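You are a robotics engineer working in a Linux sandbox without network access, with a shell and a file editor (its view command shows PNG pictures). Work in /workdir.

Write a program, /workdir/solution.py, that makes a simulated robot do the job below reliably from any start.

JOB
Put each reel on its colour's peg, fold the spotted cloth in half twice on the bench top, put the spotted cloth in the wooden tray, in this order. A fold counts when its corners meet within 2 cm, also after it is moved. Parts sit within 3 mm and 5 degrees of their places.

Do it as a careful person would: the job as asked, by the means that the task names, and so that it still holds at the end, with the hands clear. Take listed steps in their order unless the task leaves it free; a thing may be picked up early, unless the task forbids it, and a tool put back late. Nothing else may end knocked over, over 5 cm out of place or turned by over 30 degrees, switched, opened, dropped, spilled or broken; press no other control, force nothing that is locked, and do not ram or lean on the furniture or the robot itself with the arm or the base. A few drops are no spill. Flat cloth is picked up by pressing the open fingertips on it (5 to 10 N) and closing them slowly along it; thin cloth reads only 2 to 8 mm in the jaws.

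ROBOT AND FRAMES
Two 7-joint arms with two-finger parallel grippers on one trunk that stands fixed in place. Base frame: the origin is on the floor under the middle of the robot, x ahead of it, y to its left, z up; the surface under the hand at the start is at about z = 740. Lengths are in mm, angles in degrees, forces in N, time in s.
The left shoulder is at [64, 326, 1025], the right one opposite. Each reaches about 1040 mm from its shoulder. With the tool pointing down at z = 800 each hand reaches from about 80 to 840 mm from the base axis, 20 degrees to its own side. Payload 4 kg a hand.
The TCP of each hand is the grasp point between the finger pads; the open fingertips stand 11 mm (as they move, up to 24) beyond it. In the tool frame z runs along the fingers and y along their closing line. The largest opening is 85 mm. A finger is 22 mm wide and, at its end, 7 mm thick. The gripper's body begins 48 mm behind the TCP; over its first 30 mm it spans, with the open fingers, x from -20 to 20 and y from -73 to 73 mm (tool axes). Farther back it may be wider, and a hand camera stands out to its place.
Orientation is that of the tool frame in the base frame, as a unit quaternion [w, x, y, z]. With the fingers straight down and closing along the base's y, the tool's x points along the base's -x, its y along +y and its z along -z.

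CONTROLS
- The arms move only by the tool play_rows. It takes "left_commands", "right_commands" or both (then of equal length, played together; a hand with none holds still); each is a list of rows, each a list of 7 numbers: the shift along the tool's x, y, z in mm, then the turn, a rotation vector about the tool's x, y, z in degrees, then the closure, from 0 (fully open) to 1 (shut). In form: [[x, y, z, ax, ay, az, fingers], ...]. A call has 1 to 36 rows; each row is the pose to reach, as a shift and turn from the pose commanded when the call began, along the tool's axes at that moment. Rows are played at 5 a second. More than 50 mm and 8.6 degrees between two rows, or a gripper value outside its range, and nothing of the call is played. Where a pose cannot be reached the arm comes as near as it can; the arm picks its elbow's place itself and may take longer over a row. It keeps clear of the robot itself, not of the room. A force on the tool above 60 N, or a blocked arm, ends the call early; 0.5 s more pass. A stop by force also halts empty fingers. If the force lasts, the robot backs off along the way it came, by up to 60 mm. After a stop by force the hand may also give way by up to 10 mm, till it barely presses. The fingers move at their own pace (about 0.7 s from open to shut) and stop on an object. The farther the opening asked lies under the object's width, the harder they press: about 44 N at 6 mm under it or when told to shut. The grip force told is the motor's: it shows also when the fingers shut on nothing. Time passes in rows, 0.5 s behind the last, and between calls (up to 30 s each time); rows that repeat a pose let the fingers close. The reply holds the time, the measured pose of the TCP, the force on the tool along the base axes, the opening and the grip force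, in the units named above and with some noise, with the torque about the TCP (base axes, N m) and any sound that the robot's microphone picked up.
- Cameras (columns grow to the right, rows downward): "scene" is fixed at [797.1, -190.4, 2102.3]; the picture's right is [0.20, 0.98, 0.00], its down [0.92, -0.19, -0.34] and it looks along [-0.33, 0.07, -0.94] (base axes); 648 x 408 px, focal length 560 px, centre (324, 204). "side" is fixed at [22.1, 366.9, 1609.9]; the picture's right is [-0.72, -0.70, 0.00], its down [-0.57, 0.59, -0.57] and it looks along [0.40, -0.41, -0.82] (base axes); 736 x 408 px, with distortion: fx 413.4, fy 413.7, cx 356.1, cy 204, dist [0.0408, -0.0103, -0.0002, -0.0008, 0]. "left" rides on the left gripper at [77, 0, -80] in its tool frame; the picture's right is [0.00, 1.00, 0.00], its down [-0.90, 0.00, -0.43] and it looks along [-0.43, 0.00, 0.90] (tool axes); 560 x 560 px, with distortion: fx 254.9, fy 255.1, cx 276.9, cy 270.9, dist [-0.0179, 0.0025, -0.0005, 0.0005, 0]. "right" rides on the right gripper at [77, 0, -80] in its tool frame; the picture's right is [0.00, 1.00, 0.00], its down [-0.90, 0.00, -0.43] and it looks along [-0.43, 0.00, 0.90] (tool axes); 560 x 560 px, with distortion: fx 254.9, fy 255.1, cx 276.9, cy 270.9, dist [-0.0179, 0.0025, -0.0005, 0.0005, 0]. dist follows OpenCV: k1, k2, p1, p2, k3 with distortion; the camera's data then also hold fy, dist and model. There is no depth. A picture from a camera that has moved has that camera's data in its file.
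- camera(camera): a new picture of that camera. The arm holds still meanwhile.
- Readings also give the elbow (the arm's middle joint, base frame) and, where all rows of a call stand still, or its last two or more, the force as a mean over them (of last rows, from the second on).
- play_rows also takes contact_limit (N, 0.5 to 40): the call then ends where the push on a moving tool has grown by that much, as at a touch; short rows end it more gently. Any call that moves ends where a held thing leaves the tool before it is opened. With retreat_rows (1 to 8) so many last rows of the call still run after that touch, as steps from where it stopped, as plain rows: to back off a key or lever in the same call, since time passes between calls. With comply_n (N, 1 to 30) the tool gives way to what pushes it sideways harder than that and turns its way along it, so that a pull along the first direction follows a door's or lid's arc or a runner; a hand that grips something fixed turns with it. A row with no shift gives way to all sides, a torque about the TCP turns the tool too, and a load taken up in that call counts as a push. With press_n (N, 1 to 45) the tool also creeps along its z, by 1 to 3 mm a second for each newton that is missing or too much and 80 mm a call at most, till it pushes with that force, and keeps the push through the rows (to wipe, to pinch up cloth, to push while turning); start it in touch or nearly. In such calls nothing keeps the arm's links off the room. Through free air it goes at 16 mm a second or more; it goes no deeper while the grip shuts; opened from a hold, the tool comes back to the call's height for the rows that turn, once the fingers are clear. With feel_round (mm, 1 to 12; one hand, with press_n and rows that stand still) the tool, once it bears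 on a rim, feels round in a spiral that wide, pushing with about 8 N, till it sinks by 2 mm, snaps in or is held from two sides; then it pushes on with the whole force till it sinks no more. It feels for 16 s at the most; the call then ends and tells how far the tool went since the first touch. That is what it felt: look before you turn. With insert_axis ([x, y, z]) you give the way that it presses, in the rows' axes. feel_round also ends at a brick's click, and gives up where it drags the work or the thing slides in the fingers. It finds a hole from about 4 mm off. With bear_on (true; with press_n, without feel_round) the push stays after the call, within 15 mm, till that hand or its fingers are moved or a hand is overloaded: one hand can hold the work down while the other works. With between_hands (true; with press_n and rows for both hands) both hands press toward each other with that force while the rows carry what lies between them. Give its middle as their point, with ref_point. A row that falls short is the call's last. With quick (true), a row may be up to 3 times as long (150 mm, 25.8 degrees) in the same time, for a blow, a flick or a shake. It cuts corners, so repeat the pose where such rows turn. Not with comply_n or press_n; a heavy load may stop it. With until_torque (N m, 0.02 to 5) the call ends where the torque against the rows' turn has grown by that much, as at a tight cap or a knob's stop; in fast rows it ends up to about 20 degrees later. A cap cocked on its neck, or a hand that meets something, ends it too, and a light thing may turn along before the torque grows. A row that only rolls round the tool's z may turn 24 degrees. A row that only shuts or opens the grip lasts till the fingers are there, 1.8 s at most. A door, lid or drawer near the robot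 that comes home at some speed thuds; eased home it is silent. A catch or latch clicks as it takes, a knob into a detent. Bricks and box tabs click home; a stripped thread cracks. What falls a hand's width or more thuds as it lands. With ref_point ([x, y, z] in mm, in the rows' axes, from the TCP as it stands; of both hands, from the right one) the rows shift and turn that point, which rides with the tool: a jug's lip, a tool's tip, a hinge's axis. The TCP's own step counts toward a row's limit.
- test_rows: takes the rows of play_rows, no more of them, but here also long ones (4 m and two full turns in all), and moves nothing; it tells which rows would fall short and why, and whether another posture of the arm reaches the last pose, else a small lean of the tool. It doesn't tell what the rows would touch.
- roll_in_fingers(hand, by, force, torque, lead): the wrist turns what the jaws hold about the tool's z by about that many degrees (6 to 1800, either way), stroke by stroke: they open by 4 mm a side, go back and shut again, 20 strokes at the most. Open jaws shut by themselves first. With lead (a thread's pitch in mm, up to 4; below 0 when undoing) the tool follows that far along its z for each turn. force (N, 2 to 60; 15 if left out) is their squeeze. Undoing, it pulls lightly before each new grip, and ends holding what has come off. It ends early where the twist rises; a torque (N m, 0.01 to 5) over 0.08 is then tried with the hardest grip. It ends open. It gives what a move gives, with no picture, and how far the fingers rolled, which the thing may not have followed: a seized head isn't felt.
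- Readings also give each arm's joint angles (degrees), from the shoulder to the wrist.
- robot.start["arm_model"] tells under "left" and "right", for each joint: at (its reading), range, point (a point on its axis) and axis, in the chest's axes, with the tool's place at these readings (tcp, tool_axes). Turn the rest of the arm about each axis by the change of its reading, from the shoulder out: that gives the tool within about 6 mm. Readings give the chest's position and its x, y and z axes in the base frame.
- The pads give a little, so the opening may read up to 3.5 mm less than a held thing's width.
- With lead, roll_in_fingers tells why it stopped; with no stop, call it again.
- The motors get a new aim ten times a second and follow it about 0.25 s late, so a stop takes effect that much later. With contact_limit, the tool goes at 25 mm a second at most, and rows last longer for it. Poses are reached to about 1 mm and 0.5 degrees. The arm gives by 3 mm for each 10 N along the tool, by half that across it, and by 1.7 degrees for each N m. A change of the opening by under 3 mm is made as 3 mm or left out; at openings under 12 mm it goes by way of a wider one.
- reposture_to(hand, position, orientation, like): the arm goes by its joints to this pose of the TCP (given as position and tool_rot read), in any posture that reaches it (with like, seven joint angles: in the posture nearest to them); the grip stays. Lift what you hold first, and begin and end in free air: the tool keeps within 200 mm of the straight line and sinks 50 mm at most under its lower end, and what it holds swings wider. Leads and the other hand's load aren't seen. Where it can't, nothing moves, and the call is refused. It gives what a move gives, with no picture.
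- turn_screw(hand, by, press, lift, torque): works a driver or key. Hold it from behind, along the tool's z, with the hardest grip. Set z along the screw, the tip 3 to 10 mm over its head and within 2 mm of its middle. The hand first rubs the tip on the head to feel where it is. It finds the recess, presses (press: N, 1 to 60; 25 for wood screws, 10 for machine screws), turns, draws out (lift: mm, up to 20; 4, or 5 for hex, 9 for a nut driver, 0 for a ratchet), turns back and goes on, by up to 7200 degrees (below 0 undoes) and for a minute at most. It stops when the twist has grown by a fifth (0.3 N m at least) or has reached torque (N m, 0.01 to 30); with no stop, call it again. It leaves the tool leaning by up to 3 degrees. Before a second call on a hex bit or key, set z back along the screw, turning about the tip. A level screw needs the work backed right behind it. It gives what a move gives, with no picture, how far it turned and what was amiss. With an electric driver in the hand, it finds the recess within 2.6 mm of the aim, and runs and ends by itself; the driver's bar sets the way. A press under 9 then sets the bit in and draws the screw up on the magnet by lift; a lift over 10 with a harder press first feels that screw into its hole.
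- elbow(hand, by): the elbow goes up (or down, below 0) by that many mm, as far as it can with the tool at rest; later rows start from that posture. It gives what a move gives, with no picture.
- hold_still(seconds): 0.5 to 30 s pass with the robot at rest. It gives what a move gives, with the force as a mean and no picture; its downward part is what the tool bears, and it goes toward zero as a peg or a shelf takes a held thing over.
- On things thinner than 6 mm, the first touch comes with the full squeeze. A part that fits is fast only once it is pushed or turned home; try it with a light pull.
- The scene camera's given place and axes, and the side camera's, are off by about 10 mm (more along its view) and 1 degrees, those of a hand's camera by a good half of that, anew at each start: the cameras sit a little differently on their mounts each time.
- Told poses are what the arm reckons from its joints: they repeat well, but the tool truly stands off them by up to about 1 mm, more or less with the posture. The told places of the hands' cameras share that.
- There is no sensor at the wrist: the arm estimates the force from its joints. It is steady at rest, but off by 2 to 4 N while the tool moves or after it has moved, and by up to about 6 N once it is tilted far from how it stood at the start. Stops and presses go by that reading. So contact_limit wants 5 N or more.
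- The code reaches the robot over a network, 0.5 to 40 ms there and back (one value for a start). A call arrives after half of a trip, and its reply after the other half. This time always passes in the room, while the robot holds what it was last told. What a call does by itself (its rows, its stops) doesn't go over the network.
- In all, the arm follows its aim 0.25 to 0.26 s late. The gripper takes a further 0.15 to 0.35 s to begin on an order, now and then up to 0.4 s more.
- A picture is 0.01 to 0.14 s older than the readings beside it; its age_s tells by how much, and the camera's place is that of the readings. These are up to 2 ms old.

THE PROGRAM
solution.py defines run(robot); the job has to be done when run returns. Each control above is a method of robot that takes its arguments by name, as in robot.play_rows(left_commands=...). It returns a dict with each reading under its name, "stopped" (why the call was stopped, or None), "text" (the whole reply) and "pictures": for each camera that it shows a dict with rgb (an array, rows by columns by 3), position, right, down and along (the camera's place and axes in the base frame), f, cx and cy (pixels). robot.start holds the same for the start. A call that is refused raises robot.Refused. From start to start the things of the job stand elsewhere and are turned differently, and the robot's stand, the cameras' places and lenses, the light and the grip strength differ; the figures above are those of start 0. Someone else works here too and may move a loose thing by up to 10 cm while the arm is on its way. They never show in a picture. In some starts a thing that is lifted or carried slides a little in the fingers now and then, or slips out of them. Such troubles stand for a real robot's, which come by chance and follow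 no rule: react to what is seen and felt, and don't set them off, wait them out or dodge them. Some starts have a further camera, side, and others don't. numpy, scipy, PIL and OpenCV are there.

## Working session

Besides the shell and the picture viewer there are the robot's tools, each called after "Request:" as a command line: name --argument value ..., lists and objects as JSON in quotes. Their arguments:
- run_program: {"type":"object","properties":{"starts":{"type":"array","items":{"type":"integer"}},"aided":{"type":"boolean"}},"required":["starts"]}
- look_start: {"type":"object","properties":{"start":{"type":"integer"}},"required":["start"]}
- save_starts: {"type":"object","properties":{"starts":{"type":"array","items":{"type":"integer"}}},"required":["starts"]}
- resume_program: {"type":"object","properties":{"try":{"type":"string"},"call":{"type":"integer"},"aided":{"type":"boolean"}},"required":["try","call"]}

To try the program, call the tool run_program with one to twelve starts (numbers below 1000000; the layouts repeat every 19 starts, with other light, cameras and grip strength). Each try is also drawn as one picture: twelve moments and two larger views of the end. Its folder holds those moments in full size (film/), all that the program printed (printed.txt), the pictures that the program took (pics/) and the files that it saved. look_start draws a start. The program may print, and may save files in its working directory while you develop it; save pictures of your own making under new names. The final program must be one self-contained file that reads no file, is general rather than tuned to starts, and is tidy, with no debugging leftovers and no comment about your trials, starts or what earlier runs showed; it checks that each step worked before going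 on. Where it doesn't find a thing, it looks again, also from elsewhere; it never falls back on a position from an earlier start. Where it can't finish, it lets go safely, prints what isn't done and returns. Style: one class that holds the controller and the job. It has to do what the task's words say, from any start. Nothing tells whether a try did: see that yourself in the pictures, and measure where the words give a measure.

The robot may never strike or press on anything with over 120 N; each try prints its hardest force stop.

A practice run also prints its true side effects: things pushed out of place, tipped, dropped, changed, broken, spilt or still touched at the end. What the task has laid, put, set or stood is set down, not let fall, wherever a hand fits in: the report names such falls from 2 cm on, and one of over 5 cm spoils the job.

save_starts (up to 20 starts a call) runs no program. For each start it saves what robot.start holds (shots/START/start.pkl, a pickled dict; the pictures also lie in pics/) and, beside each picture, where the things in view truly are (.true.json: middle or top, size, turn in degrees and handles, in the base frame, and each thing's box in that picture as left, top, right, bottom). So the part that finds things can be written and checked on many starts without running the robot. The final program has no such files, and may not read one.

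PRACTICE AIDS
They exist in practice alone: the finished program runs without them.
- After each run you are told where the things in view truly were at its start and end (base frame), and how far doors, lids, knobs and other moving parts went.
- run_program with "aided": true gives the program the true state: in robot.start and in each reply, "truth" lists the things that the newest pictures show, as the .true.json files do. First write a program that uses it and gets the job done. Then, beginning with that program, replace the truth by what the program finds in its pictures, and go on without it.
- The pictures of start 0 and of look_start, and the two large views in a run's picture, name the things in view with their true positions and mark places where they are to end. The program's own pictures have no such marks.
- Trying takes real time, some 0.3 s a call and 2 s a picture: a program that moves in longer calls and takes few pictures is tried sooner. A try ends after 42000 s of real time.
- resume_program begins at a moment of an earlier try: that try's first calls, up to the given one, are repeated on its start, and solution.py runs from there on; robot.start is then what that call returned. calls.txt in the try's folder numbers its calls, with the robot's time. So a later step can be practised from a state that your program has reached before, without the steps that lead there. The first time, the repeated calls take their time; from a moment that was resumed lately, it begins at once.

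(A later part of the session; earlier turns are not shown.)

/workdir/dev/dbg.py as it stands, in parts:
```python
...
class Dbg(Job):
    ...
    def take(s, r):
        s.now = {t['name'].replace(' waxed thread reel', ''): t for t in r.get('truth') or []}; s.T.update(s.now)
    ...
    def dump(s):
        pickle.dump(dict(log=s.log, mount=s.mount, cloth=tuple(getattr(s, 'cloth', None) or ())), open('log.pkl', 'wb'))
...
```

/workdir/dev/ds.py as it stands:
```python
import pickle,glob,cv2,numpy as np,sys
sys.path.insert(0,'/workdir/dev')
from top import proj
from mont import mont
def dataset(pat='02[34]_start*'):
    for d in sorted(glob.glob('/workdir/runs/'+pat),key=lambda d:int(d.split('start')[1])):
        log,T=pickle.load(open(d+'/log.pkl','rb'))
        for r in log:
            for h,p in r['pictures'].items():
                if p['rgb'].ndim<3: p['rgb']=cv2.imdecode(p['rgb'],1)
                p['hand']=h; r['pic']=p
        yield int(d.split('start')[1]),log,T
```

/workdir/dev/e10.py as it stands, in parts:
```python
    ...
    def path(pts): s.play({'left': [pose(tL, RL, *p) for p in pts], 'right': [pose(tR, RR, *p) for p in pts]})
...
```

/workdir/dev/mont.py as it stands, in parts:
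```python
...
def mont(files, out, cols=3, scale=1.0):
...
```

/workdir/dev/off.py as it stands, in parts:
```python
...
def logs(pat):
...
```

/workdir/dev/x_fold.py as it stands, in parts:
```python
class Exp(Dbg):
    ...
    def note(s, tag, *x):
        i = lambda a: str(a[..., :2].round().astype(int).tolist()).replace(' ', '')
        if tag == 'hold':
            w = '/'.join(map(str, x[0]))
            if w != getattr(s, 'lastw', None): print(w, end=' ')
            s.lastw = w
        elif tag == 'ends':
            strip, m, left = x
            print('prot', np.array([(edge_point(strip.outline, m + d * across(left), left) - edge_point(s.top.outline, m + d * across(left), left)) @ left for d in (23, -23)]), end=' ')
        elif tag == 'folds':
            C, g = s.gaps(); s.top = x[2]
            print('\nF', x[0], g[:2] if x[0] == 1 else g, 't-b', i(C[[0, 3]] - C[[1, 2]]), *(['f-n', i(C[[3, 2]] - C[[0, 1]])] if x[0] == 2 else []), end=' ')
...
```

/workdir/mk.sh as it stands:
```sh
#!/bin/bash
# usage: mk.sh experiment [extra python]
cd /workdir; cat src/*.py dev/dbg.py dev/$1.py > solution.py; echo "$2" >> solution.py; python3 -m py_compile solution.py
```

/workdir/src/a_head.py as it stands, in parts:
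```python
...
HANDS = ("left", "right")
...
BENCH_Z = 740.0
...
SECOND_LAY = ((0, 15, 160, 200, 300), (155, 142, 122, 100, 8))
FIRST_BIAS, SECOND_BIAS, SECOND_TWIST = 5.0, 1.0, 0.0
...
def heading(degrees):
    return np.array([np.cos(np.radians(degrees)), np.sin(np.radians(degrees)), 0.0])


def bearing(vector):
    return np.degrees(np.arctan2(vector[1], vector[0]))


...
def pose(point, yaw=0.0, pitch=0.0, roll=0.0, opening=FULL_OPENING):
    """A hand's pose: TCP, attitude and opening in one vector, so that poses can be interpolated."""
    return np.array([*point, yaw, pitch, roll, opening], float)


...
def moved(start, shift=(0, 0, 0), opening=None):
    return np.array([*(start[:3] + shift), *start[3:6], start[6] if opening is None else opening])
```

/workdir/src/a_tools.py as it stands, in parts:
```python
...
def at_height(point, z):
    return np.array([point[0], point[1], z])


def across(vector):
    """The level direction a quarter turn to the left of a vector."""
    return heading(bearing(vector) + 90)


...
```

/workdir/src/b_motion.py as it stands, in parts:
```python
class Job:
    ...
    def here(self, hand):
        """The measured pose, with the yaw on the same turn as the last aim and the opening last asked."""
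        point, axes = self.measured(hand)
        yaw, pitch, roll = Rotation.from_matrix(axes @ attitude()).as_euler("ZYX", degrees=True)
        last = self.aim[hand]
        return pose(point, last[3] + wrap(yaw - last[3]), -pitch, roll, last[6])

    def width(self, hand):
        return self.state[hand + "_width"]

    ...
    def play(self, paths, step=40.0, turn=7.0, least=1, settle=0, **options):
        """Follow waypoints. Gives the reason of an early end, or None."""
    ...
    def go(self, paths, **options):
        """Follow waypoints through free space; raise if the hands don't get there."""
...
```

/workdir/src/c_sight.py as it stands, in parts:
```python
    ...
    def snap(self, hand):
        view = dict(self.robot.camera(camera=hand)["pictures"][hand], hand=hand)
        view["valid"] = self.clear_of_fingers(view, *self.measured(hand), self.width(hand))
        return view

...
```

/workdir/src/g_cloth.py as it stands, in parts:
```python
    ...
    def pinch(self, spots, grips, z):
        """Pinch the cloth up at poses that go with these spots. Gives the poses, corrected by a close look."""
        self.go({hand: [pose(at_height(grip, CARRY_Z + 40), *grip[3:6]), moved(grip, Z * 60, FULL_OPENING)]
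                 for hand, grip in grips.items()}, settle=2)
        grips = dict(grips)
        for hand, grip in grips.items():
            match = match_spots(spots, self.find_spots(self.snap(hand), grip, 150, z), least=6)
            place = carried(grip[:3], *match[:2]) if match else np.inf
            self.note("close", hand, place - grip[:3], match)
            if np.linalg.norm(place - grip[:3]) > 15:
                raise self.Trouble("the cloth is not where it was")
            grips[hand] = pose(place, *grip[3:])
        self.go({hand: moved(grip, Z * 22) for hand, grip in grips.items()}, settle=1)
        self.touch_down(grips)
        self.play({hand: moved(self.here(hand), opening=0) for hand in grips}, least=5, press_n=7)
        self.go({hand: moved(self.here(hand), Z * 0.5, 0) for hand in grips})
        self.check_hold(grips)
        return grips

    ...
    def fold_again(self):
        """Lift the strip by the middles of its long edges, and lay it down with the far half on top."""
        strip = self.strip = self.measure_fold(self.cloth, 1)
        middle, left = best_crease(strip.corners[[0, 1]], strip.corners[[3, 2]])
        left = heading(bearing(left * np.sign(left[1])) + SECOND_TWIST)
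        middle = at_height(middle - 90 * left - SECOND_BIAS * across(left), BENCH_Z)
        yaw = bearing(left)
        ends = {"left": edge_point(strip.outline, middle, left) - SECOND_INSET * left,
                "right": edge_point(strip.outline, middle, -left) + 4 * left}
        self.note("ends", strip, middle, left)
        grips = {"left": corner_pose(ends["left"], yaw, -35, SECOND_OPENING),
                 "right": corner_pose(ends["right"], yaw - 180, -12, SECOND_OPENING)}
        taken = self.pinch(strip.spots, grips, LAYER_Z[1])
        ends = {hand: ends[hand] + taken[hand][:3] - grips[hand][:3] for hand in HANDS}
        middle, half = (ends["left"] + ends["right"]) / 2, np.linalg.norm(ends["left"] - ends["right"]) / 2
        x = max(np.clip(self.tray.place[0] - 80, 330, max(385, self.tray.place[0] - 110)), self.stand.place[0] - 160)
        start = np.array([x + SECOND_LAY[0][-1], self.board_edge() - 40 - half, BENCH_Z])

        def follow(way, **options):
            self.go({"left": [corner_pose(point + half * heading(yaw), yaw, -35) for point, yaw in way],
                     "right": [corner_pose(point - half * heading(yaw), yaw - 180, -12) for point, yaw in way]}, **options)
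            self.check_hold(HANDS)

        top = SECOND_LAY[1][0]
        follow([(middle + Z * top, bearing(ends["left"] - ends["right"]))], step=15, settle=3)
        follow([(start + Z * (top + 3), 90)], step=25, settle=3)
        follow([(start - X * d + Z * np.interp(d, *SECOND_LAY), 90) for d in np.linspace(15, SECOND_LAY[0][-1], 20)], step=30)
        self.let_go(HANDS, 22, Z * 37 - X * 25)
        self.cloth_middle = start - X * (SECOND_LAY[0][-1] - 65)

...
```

View /workdir/view/a.png

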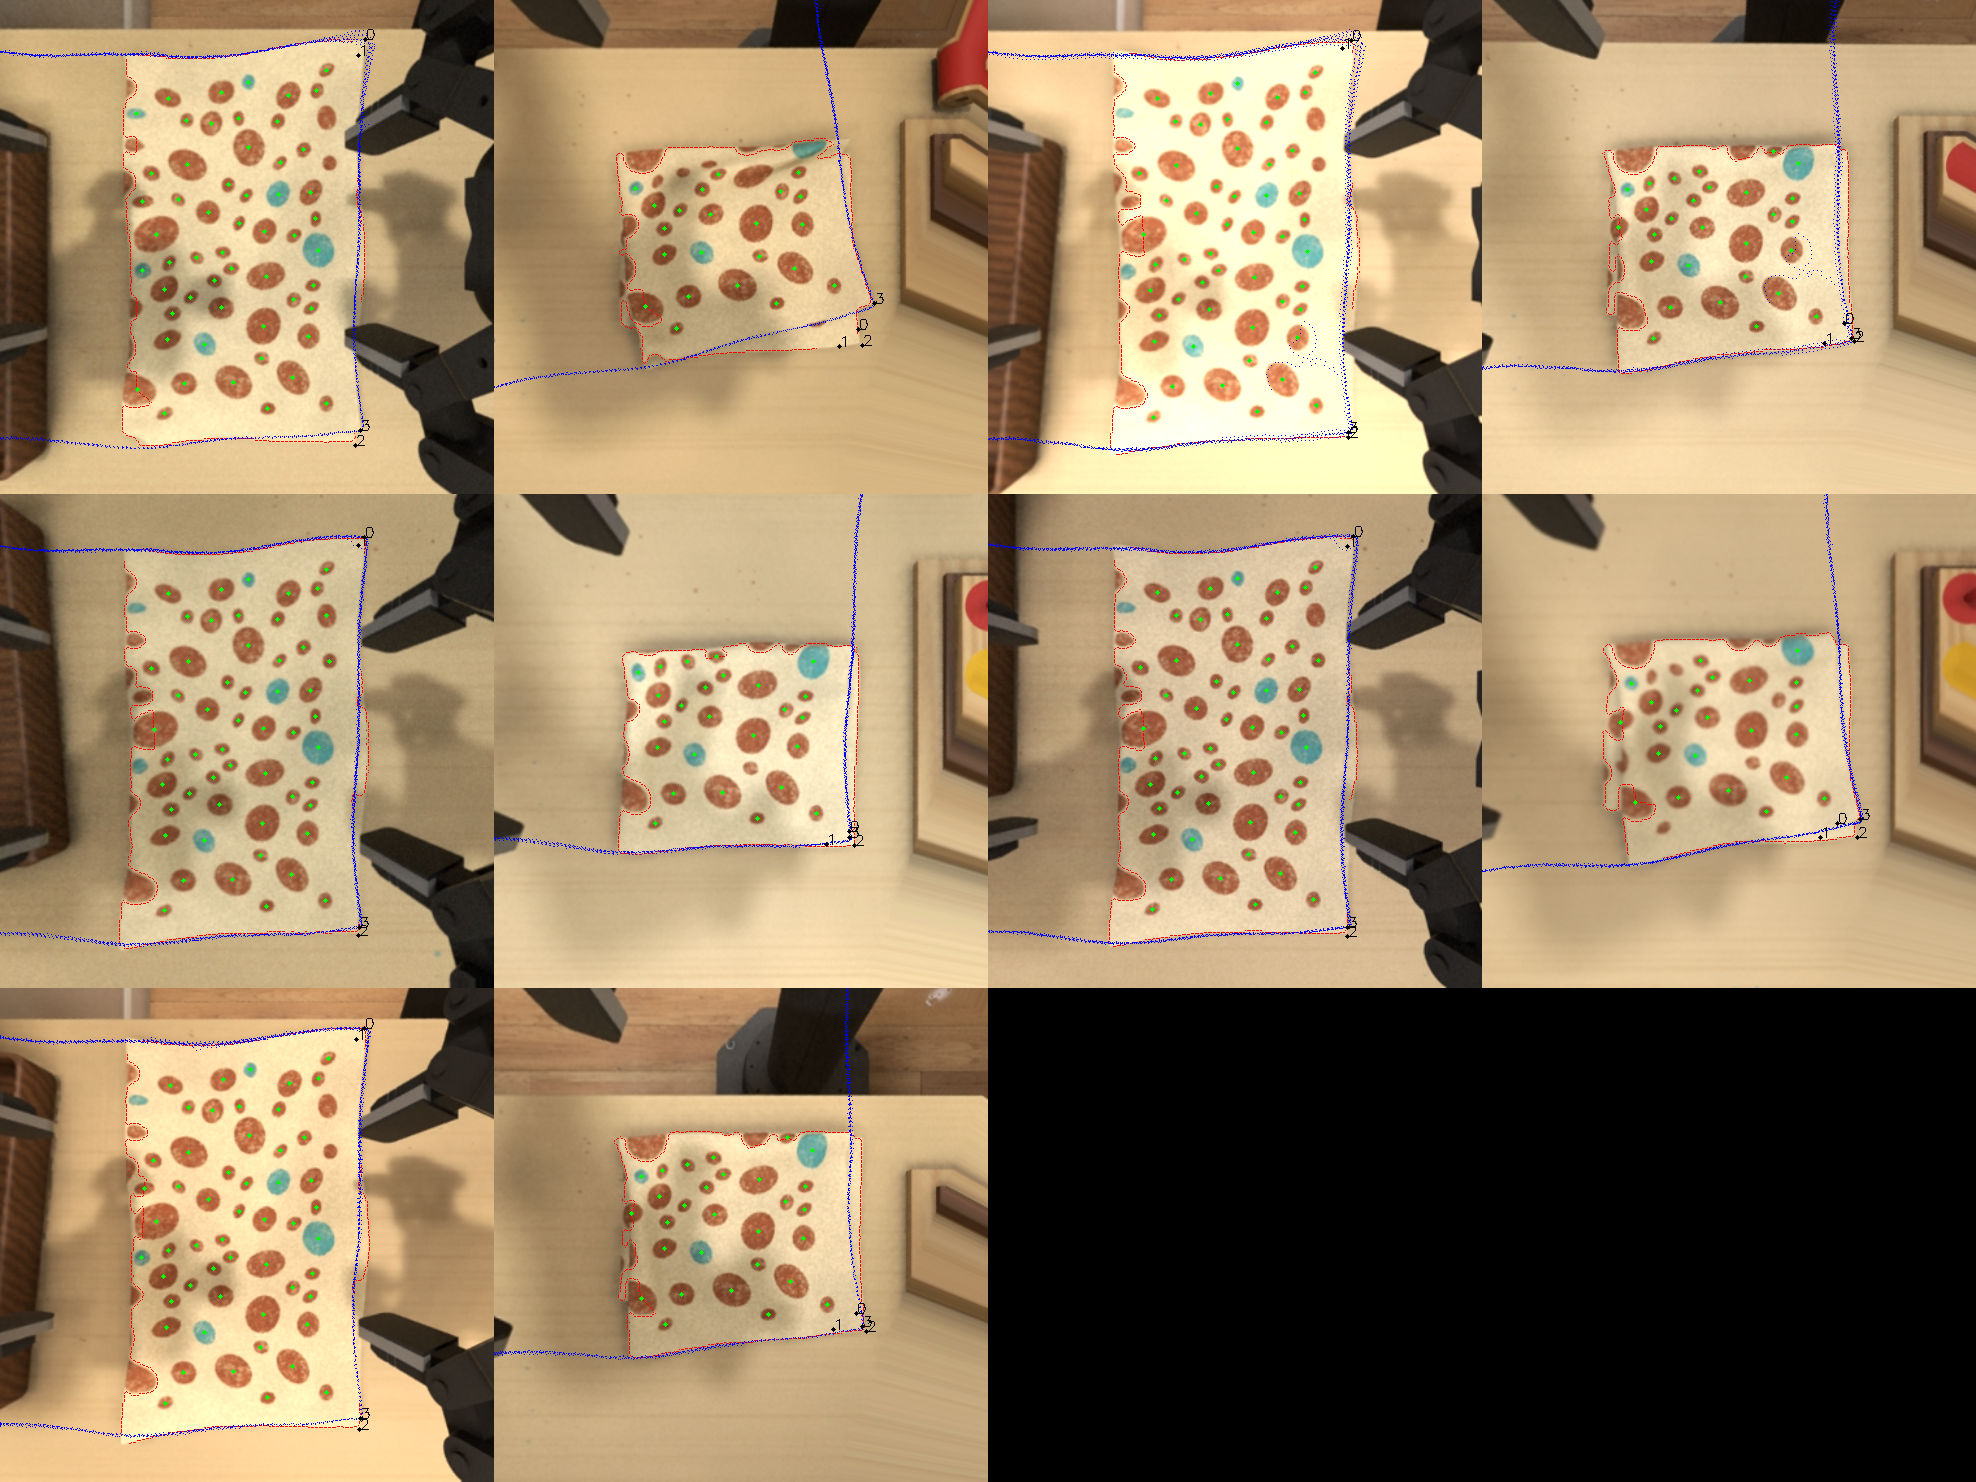

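```bash
cd /workdir; tail -10 runs/037_start6/calls.txt; tail -20 runs/037_start1/calls.txt | head -12
cat > dev/x_t.py <<'E'
def run(robot):
    s = Dbg(robot); s.aim['left'] = pose([0,0,0], 90, opening=40); s.aim['right'] = pose([0,0,0], -90, opening=40)
    def st(tag):
        print(tag, round(s.state['clock'], 1), [(s.width(h), s.state[h + '_grip_force'], s.state[h + '_position'][2], s.state[h + '_force'][2]) for h in HANDS], s.state['stopped'])
    st('start')
    s.play({hand: moved(s.here(hand), opening=0) for hand in HANDS}, least=5, press_n=7); st('shut'); print(s.state['text'][:400])
    s.play({hand: moved(s.here(hand), Z * 0.5, 0) for hand in HANDS}); st('up')
    for k in range(3):
        s.play({hand: moved(s.aim[hand], Z * 0, 0) for hand in HANDS}); st('wait')
    for k in range(3):
        s.play({hand: moved(s.aim[hand], Z * 2, 0) for hand in HANDS}); st('up2')
    s.play({hand: moved(s.aim[hand], Z * 40, 0) for hand in HANDS}, step=15); st('up40')
E
./mk.sh x_t
```

```text
69 122.6 s play_rows
70 122.6 s camera
71 122.6 s camera
72 124.8 s play_rows
73 126.1 s play_rows
74 127.8 s play_rows
75 135.6 s play_rows
76 136.3 s play_rows
77 137.5 s play_rows
78 140.2 s play_rows
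68 117.9 s camera
69 121.3 s play_rows
70 121.3 s camera
71 121.3 s camera
72 122.8 s play_rows
73 123.9 s play_rows
74 125.6 s play_rows
75 128.9 s play_rows
76 129.7 s play_rows
77 133.0 s play_rows
78 136.3 s play_rows
79 140.8 s play_rows
```

Request:
resume_program --try "037_start6" --call 74 --aided true

```text
start 6: the program ran to its end; ended at 142 s after 9 calls; force stops 0; side effects: cover cloth is still touched; picture: runs/038_start6/film.png
truly, at the start (base frame, mm): red waxed thread reel middle [439.0, 184.0, 769.0], turned -25.0 degrees; yellow waxed thread reel middle [553.0, 145.0, 769.0], turned -90.0 degrees; blue waxed thread reel middle [304.0, 109.0, 769.0], turned 94.0 degrees; green waxed thread reel middle [272.0, 217.0, 754.0], turned 14.0 degrees; black waxed thread reel middle [412.0, 125.0, 769.0], turned 111.0 degrees; spotted cloth middle [511.0, -200.0, 741.0], its own corners [[408.0, 19.0, 752.0], [318.0, -330.0, 741.0], [607.0, -412.0, 741.0], [696.0, -61.0, 742.0]], 100% lying open; bench top top [635.0, -255.0, 740.0], turned -90.0 degrees; sewing tray top [445.0, -515.0, 745.0], turned -90.0 degrees; reel board middle [435.0, 100.0, 747.0], turned -90.0 degrees; reel stand middle [435.0, 60.0, 771.0], turned -90.0 degrees; wooden tray middle [445.0, -515.0, 752.0], turned -90.0 degrees
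truly, at the end (base frame, mm): red waxed thread reel middle [439.0, 184.0, 769.0], turned -25.0 degrees; yellow waxed thread reel middle [553.0, 145.0, 769.0], turned -90.0 degrees; blue waxed thread reel middle [304.0, 109.0, 769.0], turned 94.0 degrees; green waxed thread reel middle [272.0, 217.0, 754.0], turned 14.0 degrees; black waxed thread reel middle [412.0, 125.0, 769.0], turned 111.0 degrees; spotted cloth middle [412.0, -253.0, 758.0], its own corners [[292.0, -160.0, 743.0], [299.0, -166.0, 741.0], [526.0, -165.0, 741.0], [512.0, -162.0, 744.0]], 41% lying open; bench top top [635.0, -255.0, 740.0], turned -90.0 degrees; sewing tray top [445.0, -515.0, 745.0], turned -90.0 degrees; wooden tray middle [445.0, -515.0, 752.0], turned -90.0 degrees; reel stand middle [435.0, 60.0, 771.0], turned -90.0 degrees; reel board middle [435.0, 100.0, 747.0], turned -90.0 degrees
start 127.8 [(40.5, 0.3, 764.1, 4.1), (40.0, 0.7, 765.6, 7.5)] None
shut 135.6 [(8.4, 3.9, 765.4, 9.2), (8.8, 3.2, 767.7, 5.7)] None
clock: 135.6
left_position: [412.7, -164.7, 765.4]
left_tool_rot: [-0.215, -0.673, 0.675, -0.214]
left_force: [-2.5, 2.6, 9.2]
left_mean force: [-2.22, 1.38, 7.65]
left_ft_torque: [-0.11, 0.26, 0.02]
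left_width: 8.4
left_grip_force: 3.9
left_joint angles: [23.2, 55.0, -29.4, 100.4, -33.9, 7.3, 86.7]
left_elbow: [378.0, 201.1, 1269.0]
right_position: [414.6, -326.8, 767.7]
right_tool_rot: [-0.076, 
up 136.3 [(8.4, 3.8, 765.4, 7.2), (8.8, 3.7, 767.7, 6.2)] None
wait 137.0 [(8.4, 4.7, 765.4, 7.2), (8.4, 3.5, 768.0, 3.9)] None
wait 137.7 [(8.0, 4.3, 765.4, 5.1), (8.4, 2.9, 768.0, 1.7)] None
wait 138.4 [(8.0, 3.5, 765.3, 4.9), (8.4, 3.0, 768.0, 1.8)] None
up2 139.8 [(3.6, 22.1, 765.4, 2.2), (2.8, 16.6, 770.7, 3.2)] None
up2 140.6 [(3.6, 20.7, 768.8, -0.2), (2.8, 17.4, 770.9, 1.7)] None
up2 141.2 [(3.6, 20.6, 772.9, -1.0), (2.8, 17.6, 773.8, 0.0)] None
up40 142.4 [(3.6, 20.8, 812.2, -0.7), (2.8, 17.3, 814.1, 0.8)] None
```

```bash
cd /workdir; python3 - <<'E'
p='src/g_cloth.py'; t=open(p).read()
t=t.replace('''        self.go({hand: moved(self.here(hand), Z * 0.5, 0) for hand in grips})
''','''        for _ in range(3):
            self.go({hand: moved(self.here(hand), Z * 2, 0) for hand in grips}, settle=3)
            if min(self.state[hand + "_grip_force"] for hand in grips) > 9:
                break
''')
t=t.replace('''        left = heading(bearing(left * np.sign(left[1])) + SECOND_TWIST)
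        middle = at_height(middle - 90 * left - SECOND_BIAS * across(left), BENCH_Z)
''','''        left = heading(bearing(left * np.sign(left[1])) + SECOND_TWIST)
        middle = at_height(middle - 90 * left - SECOND_BIAS * across(left) + 90 * np.radians(0) * across(left), BENCH_Z)
''').replace(" + 90 * np.radians(0) * across(left)","")
open(p,'w').write(t)
p='dev/x_fold.py'; t=open(p).read()
t=t.replace("w = '/'.join(map(str, x[0]))","w = '/'.join(map(str, x[0]))")
open(p,'w').write(t)
E
grep -n "SECOND_TWIST" -A3 src/g_cloth.py
```

```text
126:        left = heading(bearing(left * np.sign(left[1])) + SECOND_TWIST)
127-        middle = at_height(middle - 90 * left - SECOND_BIAS * across(left), BENCH_Z)
128-        yaw = bearing(left)
129-        ends = {"left": edge_point(strip.outline, middle, left) - SECOND_INSET * left,
```

```bash
cd /workdir; ./mk.sh x_fold "VARIANTS=[dict(SECOND_TWIST=1.5),dict(SECOND_TWIST=3)]"
```

```text
(no output)
```

Request:
run_program --starts '[0,1,3,18,7,2,5,6]' --aided true

```text
start 0: the program ran to its end; ended at 161 s after 87 calls; force stops 0; side effects: none; picture: runs/039_start0/film.png
truly, at the start (base frame, mm): red waxed thread reel middle [431.0, 271.0, 769.0], turned -25.0 degrees; yellow waxed thread reel middle [553.0, 245.0, 769.0], turned -90.0 degrees; blue waxed thread reel middle [354.0, 322.0, 754.0], turned 174.0 degrees; green waxed thread reel middle [299.0, 238.0, 769.0], turned -101.0 degrees; black waxed thread reel middle [426.0, 216.0, 769.0], turned -104.0 degrees; spotted cloth middle [501.0, -94.0, 741.0], its own corners [[370.0, 112.0, 741.0], [327.0, -248.0, 741.0], [624.0, -292.0, 741.0], [667.0, 68.0, 742.0]], 100% lying open; bench top top [635.0, -155.0, 740.0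], turned -90.0 degrees; sewing tray top [391.0, -423.0, 745.0], turned -95.0 degrees; reel board middle [435.0, 200.0, 747.0], turned -90.0 degrees; reel stand middle [435.0, 160.0, 771.0], turned -90.0 degrees; wooden tray middle [391.0, -423.0, 752.0], turned -95.0 degrees
truly, at the end (base frame, mm): red waxed thread reel middle [431.0, 271.0, 769.0], turned -25.0 degrees; yellow waxed thread reel middle [553.0, 245.0, 769.0], turned -90.0 degrees; blue waxed thread reel middle [354.0, 322.0, 754.0], turned 174.0 degrees; green waxed thread reel middle [299.0, 238.0, 769.0], turned -101.0 degrees; black waxed thread reel middle [426.0, 216.0, 769.0], turned -104.0 degrees; spotted cloth middle [386.0, -7.0, 745.0], its own corners [[430.0, 107.0, 741.0], [439.0, 87.0, 743.0], [462.0, 72.0, 741.0], [457.0, 76.0, 747.0]], 29% lying open; bench top top [635.0, -155.0, 740.0], turned -90.0 degrees; sewing tray top [391.0, -423.0, 745.0], turned -95.0 degrees; reel stand middle [435.0, 160.0, 771.0], turned -90.0 degrees; reel board middle [435.0, 200.0, 747.0], turned -90.0 degrees; wooden tray middle [391.0, -423.0, 752.0], turned -95.0 degrees
{'SECOND_TWIST': 1.5} 2.0/2.4 2.4/2.4 
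F 1 [10, 7] t-b [[-7,7],[-6,0]] prot [2.3 5.9] 2.4/3.2 
F 2 [22, 9, 42, 28, 47, 21] t-b [[-9,20],[-5,4]] f-n [[27,-31],[23,-15]]

start 1: the program ran to its end; ended at 156 s after 87 calls; force stops 0; side effects: none; picture: runs/039_start1/film.png
truly, at the start (base frame, mm): red waxed thread reel middle [313.0, 4.0, 754.0], turned -89.0 degrees; yellow waxed thread reel middle [478.0, 118.0, 769.0], turned -160.0 degrees; blue waxed thread reel middle [329.0, 127.0, 760.0], turned -171.0 degrees; green waxed thread reel middle [423.0, 154.0, 764.0], turned 129.0 degrees; black waxed thread reel middle [534.0, 74.0, 769.0], turned -113.0 degrees; spotted cloth middle [568.0, -244.0, 741.0], its own corners [[479.0, -20.0, 757.0], [368.0, -361.0, 741.0], [650.0, -462.0, 741.0], [761.0, -118.0, 742.0]], 100% lying open; bench top top [685.0, -305.0, 740.0], turned -90.0 degrees; sewing tray top [491.0, -572.0, 745.0], turned -90.0 degrees; reel stand middle [485.0, 10.0, 771.0], turned -90.0 degrees; reel board middle [485.0, 50.0, 747.0], turned -90.0 degrees; wooden tray middle [491.0, -572.0, 752.0], turned -90.0 degrees
truly, at the end (base frame, mm): red waxed thread reel middle [313.0, 4.0, 754.0], turned -89.0 degrees; yellow waxed thread reel middle [478.0, 118.0, 769.0], turned -160.0 degrees; blue waxed thread reel middle [329.0, 127.0, 760.0], turned -171.0 degrees; green waxed thread reel middle [423.0, 154.0, 764.0], turned 129.0 degrees; black waxed thread reel middle [534.0, 74.0, 769.0], turned -113.0 degrees; spotted cloth middle [442.0, -163.0, 744.0], its own corners [[500.0, -59.0, 741.0], [515.0, -76.0, 742.0], [513.0, -79.0, 745.0], [511.0, -80.0, 748.0]], 27% lying open; bench top top [685.0, -305.0, 740.0], turned -90.0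 degrees; sewing tray top [491.0, -572.0, 745.0], turned -90.0 degrees; reel stand middle [485.0, 10.0, 771.0], turned -90.0 degrees; reel board middle [485.0, 50.0, 747.0], turned -90.0 degrees; wooden tray middle [491.0, -572.0, 752.0], turned -90.0 degrees
{'SECOND_TWIST': 1.5} 2.4/2.4 
F 1 [12, 9] t-b [[-8,9],[-8,2]] prot [2.4 6.7] 2.0/3.6 2.0/3.2 2.0/3.6 
F 2 [23, 4, 25, 5, 24, 8] t-b [[-15,17],[-2,-1]] f-n [[11,-21],[-2,-3]]

start 3: the program ran to its end; ended at 157 s after 87 calls; force stops 0; side effects: none; picture: runs/039_start3/film.png
truly, at the start (base frame, mm): red waxed thread reel middle [385.0, 145.0, 769.0], turned -90.0 degrees; yellow waxed thread reel middle [543.0, 57.0, 760.0], turned -76.0 degrees; blue waxed thread reel middle [217.0, 138.0, 754.0], turned -93.0 degrees; green waxed thread reel middle [313.0, 200.0, 760.0], turned -44.0 degrees; black waxed thread reel middle [444.0, 145.0, 769.0], turned -90.0 degrees; spotted cloth middle [462.0, -204.0, 741.0], its own corners [[321.0, -5.0, 741.0], [295.0, -366.0, 741.0], [594.0, -396.0, 741.0], [620.0, -35.0, 742.0]], 100% lying open; bench top top [585.0, -255.0, 740.0], turned -90.0 degrees; sewing tray top [384.0, -513.0, 745.0], turned -85.0 degrees; reel stand middle [385.0, 60.0, 771.0], turned -90.0 degrees; reel board middle [385.0, 100.0, 747.0], turned -90.0 degrees; wooden tray middle [384.0, -513.0, 752.0], turned -85.0 degrees
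truly, at the end (base frame, mm): red waxed thread reel middle [385.0, 145.0, 769.0], turned -90.0 degrees; yellow waxed thread reel middle [543.0, 57.0, 760.0], turned -76.0 degrees; blue waxed thread reel middle [217.0, 138.0, 754.0], turned -93.0 degrees; green waxed thread reel middle [313.0, 200.0, 760.0], turned -44.0 degrees; black waxed thread reel middle [444.0, 145.0, 769.0], turned -90.0 degrees; spotted cloth middle [388.0, -110.0, 744.0], its own corners [[450.0, -6.0, 741.0], [462.0, -25.0, 742.0], [463.0, -28.0, 744.0], [455.0, -27.0, 748.0]], 27% lying open; bench top top [585.0, -255.0, 740.0], turned -90.0 degrees; sewing tray top [384.0, -513.0, 745.0], turned -85.0 degrees; reel stand middle [385.0, 60.0, 771.0], turned -90.0 degrees; reel board middle [385.0, 100.0, 747.0], turned -90.0 degrees; wooden tray middle [384.0, -513.0, 752.0], turned -85.0 degrees
{'SECOND_TWIST': 1.5} 2.2/2.2 
F 1 [9, 8] t-b [[-6,6],[-7,0]] prot [4.4 7.9] 3.3/3.7 
F 2 [22, 9, 23, 4, 26, 9] t-b [[-12,19],[-8,1]] f-n [[5,-21],[1,-3]]

start 18: the program ran to its end; ended at 164 s after 88 calls; force stops 0; side effects: none; picture: runs/039_start18/film.png
truly, at the start (base frame, mm): red waxed thread reel middle [535.0, 95.0, 769.0], turned -90.0 degrees; yellow waxed thread reel middle [538.0, 173.0, 754.0], turned -1.0 degrees; blue waxed thread reel middle [379.0, 146.0, 760.0], turned 69.0 degrees; green waxed thread reel middle [647.0, 77.0, 769.0], turned -173.0 degrees; black waxed thread reel middle [459.0, 117.0, 769.0], turned -6.0 degrees; spotted cloth middle [526.0, -290.0, 742.0], its own corners [[465.0, -55.0, 741.0], [313.0, -384.0, 740.0], [586.0, -471.0, 795.0], [733.0, -188.0, 742.0]], 100% lying open; bench top top [735.0, -305.0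, 740.0], turned -90.0 degrees; sewing tray top [497.0, -576.0, 745.0], turned -95.0 degrees; reel stand middle [535.0, 10.0, 771.0], turned -90.0 degrees; reel board middle [535.0, 50.0, 747.0], turned -90.0 degrees; wooden tray middle [497.0, -576.0, 752.0], turned -95.0 degrees
truly, at the end (base frame, mm): red waxed thread reel middle [535.0, 95.0, 769.0], turned -90.0 degrees; yellow waxed thread reel middle [538.0, 173.0, 754.0], turned -1.0 degrees; blue waxed thread reel middle [379.0, 146.0, 760.0], turned 69.0 degrees; green waxed thread reel middle [647.0, 77.0, 769.0], turned -173.0 degrees; black waxed thread reel middle [459.0, 117.0, 769.0], turned -6.0 degrees; spotted cloth middle [441.0, -163.0, 744.0], its own corners [[497.0, -59.0, 741.0], [517.0, -81.0, 741.0], [517.0, -83.0, 743.0], [509.0, -79.0, 747.0]], 28% lying open; bench top top [735.0, -305.0, 740.0], turned -90.0 degrees; sewing tray top [497.0, -576.0, 745.0], turned -95.0 degrees; reel stand middle [535.0, 10.0, 771.0], turned -90.0 degrees; reel board middle [535.0, 50.0, 747.0], turned -90.0 degrees; wooden tray middle [497.0, -576.0, 752.0], turned -95.0 degrees
{'SECOND_TWIST': 1.5} 2.3/2.3 
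F 1 [11, 9] t-b [[-8,8],[-8,0]] prot [4.4 7.8] 3.6/4.0 
F 2 [30, 10, 24, 3, 31, 10] t-b [[-20,22],[-8,4]] f-n [[12,-20],[0,-2]]

start 7: the program ran to its end; ended at 169 s after 89 calls; force stops 0; side effects: none; picture: runs/039_start7/film.png
truly, at the start (base frame, mm): red waxed thread reel middle [440.0, 265.0, 754.0], turned -6.0 degrees; yellow waxed thread reel middle [528.0, 189.0, 769.0], turned -165.0 degrees; blue waxed thread reel middle [279.0, 239.0, 760.0], turned 156.0 degrees; green waxed thread reel middle [380.0, 263.0, 754.0], turned 176.0 degrees; black waxed thread reel middle [426.0, 162.0, 769.0], turned 82.0 degrees; spotted cloth middle [489.0, -204.0, 744.0], its own corners [[398.0, 21.0, 741.0], [292.0, -326.0, 742.0], [571.0, -411.0, 746.0], [681.0, -77.0, 742.0]], 100% lying open; bench top top [635.0, -205.0, 740.0], turned -90.0 degrees; sewing tray top [470.0, -455.0, 745.0], turned -87.0 degrees; reel board middle [435.0, 150.0, 747.0], turned -90.0 degrees; reel stand middle [435.0, 110.0, 771.0], turned -90.0 degrees; wooden tray middle [470.0, -455.0, 752.0], turned -87.0 degrees
truly, at the end (base frame, mm): red waxed thread reel middle [440.0, 265.0, 754.0], turned -6.0 degrees; yellow waxed thread reel middle [528.0, 189.0, 769.0], turned -165.0 degrees; blue waxed thread reel middle [279.0, 239.0, 760.0], turned 156.0 degrees; green waxed thread reel middle [380.0, 263.0, 754.0], turned 176.0 degrees; black waxed thread reel middle [426.0, 162.0, 769.0], turned 82.0 degrees; spotted cloth middle [443.0, -62.0, 744.0], its own corners [[520.0, 28.0, 741.0], [516.0, 24.0, 743.0], [516.0, 19.0, 744.0], [491.0, 31.0, 748.0]], 27% lying open; bench top top [635.0, -205.0, 740.0], turned -90.0 degrees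; sewing tray top [470.0, -455.0, 745.0], turned -87.0 degrees; reel stand middle [435.0, 110.0, 771.0], turned -90.0 degrees; reel board middle [435.0, 150.0, 747.0], turned -90.0 degrees; wooden tray middle [470.0, -455.0, 752.0], turned -87.0 degrees
{'SECOND_TWIST': 3} 2.5/2.5 
F 1 [9, 7] t-b [[-6,6],[-6,0]] prot [5.6 8.6] 3.2/3.6 
F 2 [6, 28, 30, 5, 10, 26] t-b [[4,4],[-25,12]] f-n [[-29,3],[0,-5]]

start 2: the program ran to its end; ended at 166 s after 89 calls; force stops 0; side effects: none; picture: runs/039_start2/film.png
truly, at the start (base frame, mm): red waxed thread reel middle [485.0, 145.0, 769.0], turned -90.0 degrees; yellow waxed thread reel middle [603.0, 145.0, 769.0], turned -90.0 degrees; blue waxed thread reel middle [363.0, 168.0, 769.0], turned 83.0 degrees; green waxed thread reel middle [375.0, 111.0, 769.0], turned -101.0 degrees; black waxed thread reel middle [437.0, 156.0, 769.0], turned -53.0 degrees; spotted cloth middle [536.0, -180.0, 741.0], its own corners [[422.0, 33.0, 756.0], [350.0, -319.0, 741.0], [641.0, -385.0, 741.0], [714.0, -32.0, 742.0]], 100% lying open; bench top top [685.0, -255.0, 740.0], turned -90.0 degrees; sewing tray top [494.0, -509.0, 745.0], turned -94.0 degrees; reel stand middle [485.0, 60.0, 771.0], turned -90.0 degrees; reel board middle [485.0, 100.0, 747.0], turned -90.0 degrees; wooden tray middle [494.0, -509.0, 752.0], turned -94.0 degrees
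truly, at the end (base frame, mm): red waxed thread reel middle [485.0, 145.0, 769.0], turned -90.0 degrees; yellow waxed thread reel middle [603.0, 145.0, 769.0], turned -90.0 degrees; blue waxed thread reel middle [363.0, 168.0, 769.0], turned 83.0 degrees; green waxed thread reel middle [375.0, 111.0, 769.0], turned -101.0 degrees; black waxed thread reel middle [437.0, 156.0, 769.0], turned -53.0 degrees; spotted cloth middle [444.0, -113.0, 744.0], its own corners [[505.0, -9.0, 741.0], [515.0, -28.0, 742.0], [518.0, -33.0, 744.0], [513.0, -31.0, 748.0]], 28% lying open; bench top top [685.0, -255.0, 740.0], turned -90.0 degrees; sewing tray top [494.0, -509.0, 745.0], turned -94.0 degrees; reel stand middle [485.0, 60.0, 771.0], turned -90.0 degrees; reel board middle [485.0, 100.0, 747.0], turned -90.0 degrees; wooden tray middle [494.0, -509.0, 752.0], turned -94.0 degrees
{'SECOND_TWIST': 1.5} 2.5/2.5 
F 1 [9, 6] t-b [[-7,6],[-5,1]] prot [4.4 8.8] 3.5/4.0 3.5/3.5 3.2/3.5 3.5/4.0 
F 2 [21, 7, 24, 6, 27, 7] t-b [[-10,19],[-5,2]] f-n [[8,-22],[3,-5]]

start 5: the program ran to its end; ended at 154 s after 87 calls; force stops 0; side effects: none; picture: runs/039_start5/film.png
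truly, at the start (base frame, mm): red waxed thread reel middle [266.0, 134.0, 769.0], turned -95.0 degrees; yellow waxed thread reel middle [543.0, 94.0, 760.0], turned 155.0 degrees; blue waxed thread reel middle [252.0, 218.0, 755.0], turned -180.0 degrees; green waxed thread reel middle [361.0, 220.0, 754.0], turned -11.0 degrees; black waxed thread reel middle [444.0, 145.0, 769.0], turned -90.0 degrees; spotted cloth middle [450.0, -199.0, 741.0], its own corners [[318.0, 7.0, 741.0], [276.0, -354.0, 741.0], [573.0, -397.0, 741.0], [615.0, -37.0, 742.0]], 100% lying open; bench top top [585.0, -255.0, 740.0], turned -90.0 degrees; sewing tray top [329.0, -539.0, 745.0], turned -91.0 degrees; reel stand middle [385.0, 60.0, 771.0], turned -90.0 degrees; reel board middle [385.0, 100.0, 747.0], turned -90.0 degrees; wooden tray middle [329.0, -539.0, 752.0], turned -91.0 degrees
truly, at the end (base frame, mm): red waxed thread reel middle [266.0, 134.0, 769.0], turned -95.0 degrees; yellow waxed thread reel middle [543.0, 94.0, 760.0], turned 155.0 degrees; blue waxed thread reel middle [252.0, 218.0, 755.0], turned -180.0 degrees; green waxed thread reel middle [361.0, 220.0, 754.0], turned -11.0 degrees; black waxed thread reel middle [444.0, 145.0, 769.0], turned -90.0 degrees; spotted cloth middle [380.0, -121.0, 744.0], its own corners [[428.0, -5.0, 741.0], [423.0, -18.0, 743.0], [466.0, -52.0, 741.0], [449.0, -39.0, 745.0]], 30% lying open; bench top top [585.0, -255.0, 740.0], turned -90.0 degrees; sewing tray top [329.0, -539.0, 745.0], turned -91.0 degrees; reel stand middle [385.0, 60.0, 771.0], turned -90.0 degrees; reel board middle [385.0, 100.0, 747.0], turned -90.0 degrees
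{'SECOND_TWIST': 3} 2.3/2.3 
F 1 [10, 10] t-b [[-8,5],[-9,1]] prot [4.5 8.2] 2.9/2.9 
F 2 [14, 22, 40, 55, 60, 33] t-b [[5,13],[-17,13]] f-n [[21,-34],[43,-34]]

start 6: the program ran to its end; ended at 166 s after 87 calls; force stops 0; side effects: none; picture: runs/039_start6/film.png
truly, at the start (base frame, mm): red waxed thread reel middle [439.0, 184.0, 769.0], turned -25.0 degrees; yellow waxed thread reel middle [553.0, 145.0, 769.0], turned -90.0 degrees; blue waxed thread reel middle [304.0, 109.0, 769.0], turned 94.0 degrees; green waxed thread reel middle [272.0, 217.0, 754.0], turned 14.0 degrees; black waxed thread reel middle [412.0, 125.0, 769.0], turned 111.0 degrees; spotted cloth middle [511.0, -200.0, 741.0], its own corners [[408.0, 19.0, 752.0], [318.0, -330.0, 741.0], [607.0, -412.0, 741.0], [696.0, -61.0, 742.0]], 100% lying open; bench top top [635.0, -255.0, 740.0], turned -90.0 degrees; sewing tray top [445.0, -515.0, 745.0], turned -90.0 degrees; reel board middle [435.0, 100.0, 747.0], turned -90.0 degrees; reel stand middle [435.0, 60.0, 771.0], turned -90.0 degrees; wooden tray middle [445.0, -515.0, 752.0], turned -90.0 degrees
truly, at the end (base frame, mm): red waxed thread reel middle [439.0, 184.0, 769.0], turned -25.0 degrees; yellow waxed thread reel middle [553.0, 145.0, 769.0], turned -90.0 degrees; blue waxed thread reel middle [304.0, 109.0, 769.0], turned 94.0 degrees; green waxed thread reel middle [272.0, 217.0, 754.0], turned 14.0 degrees; black waxed thread reel middle [412.0, 125.0, 769.0], turned 111.0 degrees; spotted cloth middle [423.0, -121.0, 744.0], its own corners [[497.0, -29.0, 741.0], [494.0, -33.0, 743.0], [494.0, -33.0, 744.0], [482.0, -37.0, 748.0]], 27% lying open; bench top top [635.0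, -255.0, 740.0], turned -90.0 degrees; sewing tray top [445.0, -515.0, 745.0], turned -90.0 degrees; reel stand middle [435.0, 60.0, 771.0], turned -90.0 degrees; reel board middle [435.0, 100.0, 747.0], turned -90.0 degrees; wooden tray middle [445.0, -515.0, 752.0], turned -90.0 degrees
{'SECOND_TWIST': 3} 2.4/2.4 2.0/2.4 
F 1 [9, 9] t-b [[-7,6],[-8,0]] prot [5.8 8.5] 2.8/2.4 
F 2 [5, 13, 18, 1, 6, 14] t-b [[3,4],[-12,-4]] f-n [[-15,-8],[0,0]]
```

```bash
cd /workdir; tail -17 runs/039_start3/calls.txt | tr '\n' ';'
cat > dev/x_t.py <<'E'
def run(robot):
    s = Dbg(robot); s.aim['left'] = pose([0,0,0], 90, opening=0); s.aim['right'] = pose([0,0,0], -90, opening=0)
    def st(tag):
        s.take(robot.camera(camera='scene')); C = np.array(s.T['spotted cloth']['own_corners']).astype(int)
        print(tag, 't-b', (C[[0, 3]] - C[[1, 2]]).tolist(), 'f-n', (C[2] - C[1]).tolist(), [s.width(h) for h in HANDS])
    st('start')
    ends = {h: s.here(h) for h in HANDS}
    s.go({h: moved(ends[h], Z * 60) for h in HANDS}, step=15); st('60')
    s.go({h: moved(ends[h], Z * 153) for h in HANDS}, step=15, settle=3); st('hang'); s.snap('left'); s.snap('right')
    sh = X * 200 + Y * 120
    s.go({h: moved(ends[h], sh + Z * 156) for h in HANDS}, step=25, settle=3); st('carried')
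    for part in np.split(np.linspace(15, 300, 20), 4):
        s.go({h: [moved(ends[h], sh - X * d + Z * (np.interp(d, *SECOND_LAY) - 2)) for d in part] for h in HANDS}, step=30); st('lay')
    s.snap('left'); s.snap('right')
    s.go({hand: moved(s.aim[hand], opening=22) for hand in HANDS}, settle=1); st('open'); s.snap('left'); s.snap('right')
    s.go({hand: moved(s.aim[hand], Z * 37 - X * 25) for hand in HANDS}, step=11); st('out'); s.snap('left'); s.snap('right')
    s.dump()
E
./mk.sh x_t
```

```text
71 124.0 s camera;72 125.5 s play_rows;73 127.0 s play_rows;74 128.8 s play_rows;75 131.8 s play_rows;76 133.1 s play_rows;77 136.5 s play_rows;78 139.8 s play_rows;79 144.4 s play_rows;80 145.9 s play_rows;81 147.6 s play_rows;82 148.8 s play_rows;83 151.7 s play_rows;84 153.2 s play_rows;85 153.2 s camera;86 156.8 s play_rows;87 156.8 s camera;
```

Request:
resume_program --try "039_start3" --call 76 --aided true

```text
start 3: the program ran to its end; ended at 150 s after 27 calls; force stops 0; side effects: none; picture: runs/040_start3/film.png
truly, at the start (base frame, mm): red waxed thread reel middle [385.0, 145.0, 769.0], turned -90.0 degrees; yellow waxed thread reel middle [543.0, 57.0, 760.0], turned -76.0 degrees; blue waxed thread reel middle [217.0, 138.0, 754.0], turned -93.0 degrees; green waxed thread reel middle [313.0, 200.0, 760.0], turned -44.0 degrees; black waxed thread reel middle [444.0, 145.0, 769.0], turned -90.0 degrees; spotted cloth middle [462.0, -204.0, 741.0], its own corners [[321.0, -5.0, 741.0], [295.0, -366.0, 741.0], [594.0, -396.0, 741.0], [620.0, -35.0, 742.0]], 100% lying open; bench top top [585.0, -255.0, 740.0], turned -90.0 degrees; sewing tray top [384.0, -513.0, 745.0], turned -85.0 degrees; reel stand middle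 [385.0, 60.0, 771.0], turned -90.0 degrees; reel board middle [385.0, 100.0, 747.0], turned -90.0 degrees; wooden tray middle [384.0, -513.0, 752.0], turned -85.0 degrees
truly, at the end (base frame, mm): red waxed thread reel middle [385.0, 145.0, 769.0], turned -90.0 degrees; yellow waxed thread reel middle [543.0, 57.0, 760.0], turned -76.0 degrees; blue waxed thread reel middle [217.0, 138.0, 754.0], turned -93.0 degrees; green waxed thread reel middle [313.0, 200.0, 760.0], turned -44.0 degrees; black waxed thread reel middle [444.0, 145.0, 769.0], turned -90.0 degrees; spotted cloth middle [374.0, -130.0, 744.0], its own corners [[430.0, -25.0, 741.0], [444.0, -42.0, 742.0], [447.0, -47.0, 743.0], [442.0, -46.0, 748.0]], 28% lying open; bench top top [585.0, -255.0, 740.0], turned -90.0 degrees; sewing tray top [384.0, -513.0, 745.0], turned -85.0 degrees; reel stand middle [385.0, 60.0, 771.0], turned -90.0 degrees; reel board middle [385.0, 100.0, 747.0], turned -90.0 degrees; wooden tray middle [384.0, -513.0, 752.0], turned -85.0 degrees
start t-b [[-3, 9, 2], [-7, 0, 3]] f-n [265, 4, 0] [3.3, 3.7]
60 t-b [[-2, 9, 2], [-7, -1, 3]] f-n [211, -2, 0] [3.3, 3.7]
hang t-b [[-16, 15, 7], [8, 1, 11]] f-n [7, -5, -1] [3.3, 3.7]
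carried t-b [[-21, 14, 6], [3, 0, 10]] f-n [1, -5, -1] [3.3, 3.7]
lay t-b [[-20, 12, 2], [0, 2, 9]] f-n [4, -4, -1] [3.3, 3.7]
lay t-b [[-23, 16, -1], [-3, 1, 6]] f-n [5, -5, -1] [3.3, 3.7]
lay t-b [[-16, 17, -1], [-6, 0, 5]] f-n [4, -5, 1] [3.3, 3.7]
lay t-b [[-15, 18, -1], [-5, 0, 5]] f-n [2, -4, 1] [3.3, 3.7]
open t-b [[-14, 17, -1], [-5, 0, 5]] f-n [3, -5, 1] [21.8, 21.8]
out t-b [[-14, 17, -1], [-5, 1, 5]] f-n [3, -5, 1] [22.6, 21.8]
```

```bash
cd /workdir; cat dev/mont.py; python3 - <<'E'
import sys; sys.path.insert(0,'dev')
from off import *
from mont import mont
for n,s,L in logs('040*'):
    mont([v['rgb'][:,:,::-1] for v in L if v['hand']=='left']+[v['rgb'][:,:,::-1] for v in L if v['hand']=='right'],'/workdir/view/a.png',4,0.9)
E
```

```text
import sys, cv2, numpy as np, glob, os
def mont(files, out, cols=3, scale=1.0):
    ims=[]
    for f in files:
        im=cv2.imread(f) if isinstance(f,str) else f
        if scale!=1: im=cv2.resize(im,None,fx=scale,fy=scale,interpolation=cv2.INTER_AREA if scale<1 else cv2.INTER_CUBIC)
        if isinstance(f,str): cv2.putText(im,os.path.basename(f)[:-4],(5,18),0,0.55,(255,255,255),2)
        ims.append(im)
    H=max(i.shape[0] for i in ims);W=max(i.shape[1] for i in ims)
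    ims=[cv2.copyMakeBorder(i,0,H-i.shape[0],0,W-i.shape[1],0) for i in ims]
    cols=min(cols,len(ims))
    while len(ims)%cols: ims.append(np.zeros_like(ims[0]))
    cv2.imwrite(out,np.vstack([np.hstack(ims[k:k+cols]) for k in range(0,len(ims),cols)]))
if __name__=='__main__':
    mont(sys.argv[3:],'/workdir/view/a.png',int(sys.argv[1]),float(sys.argv[2]))
```

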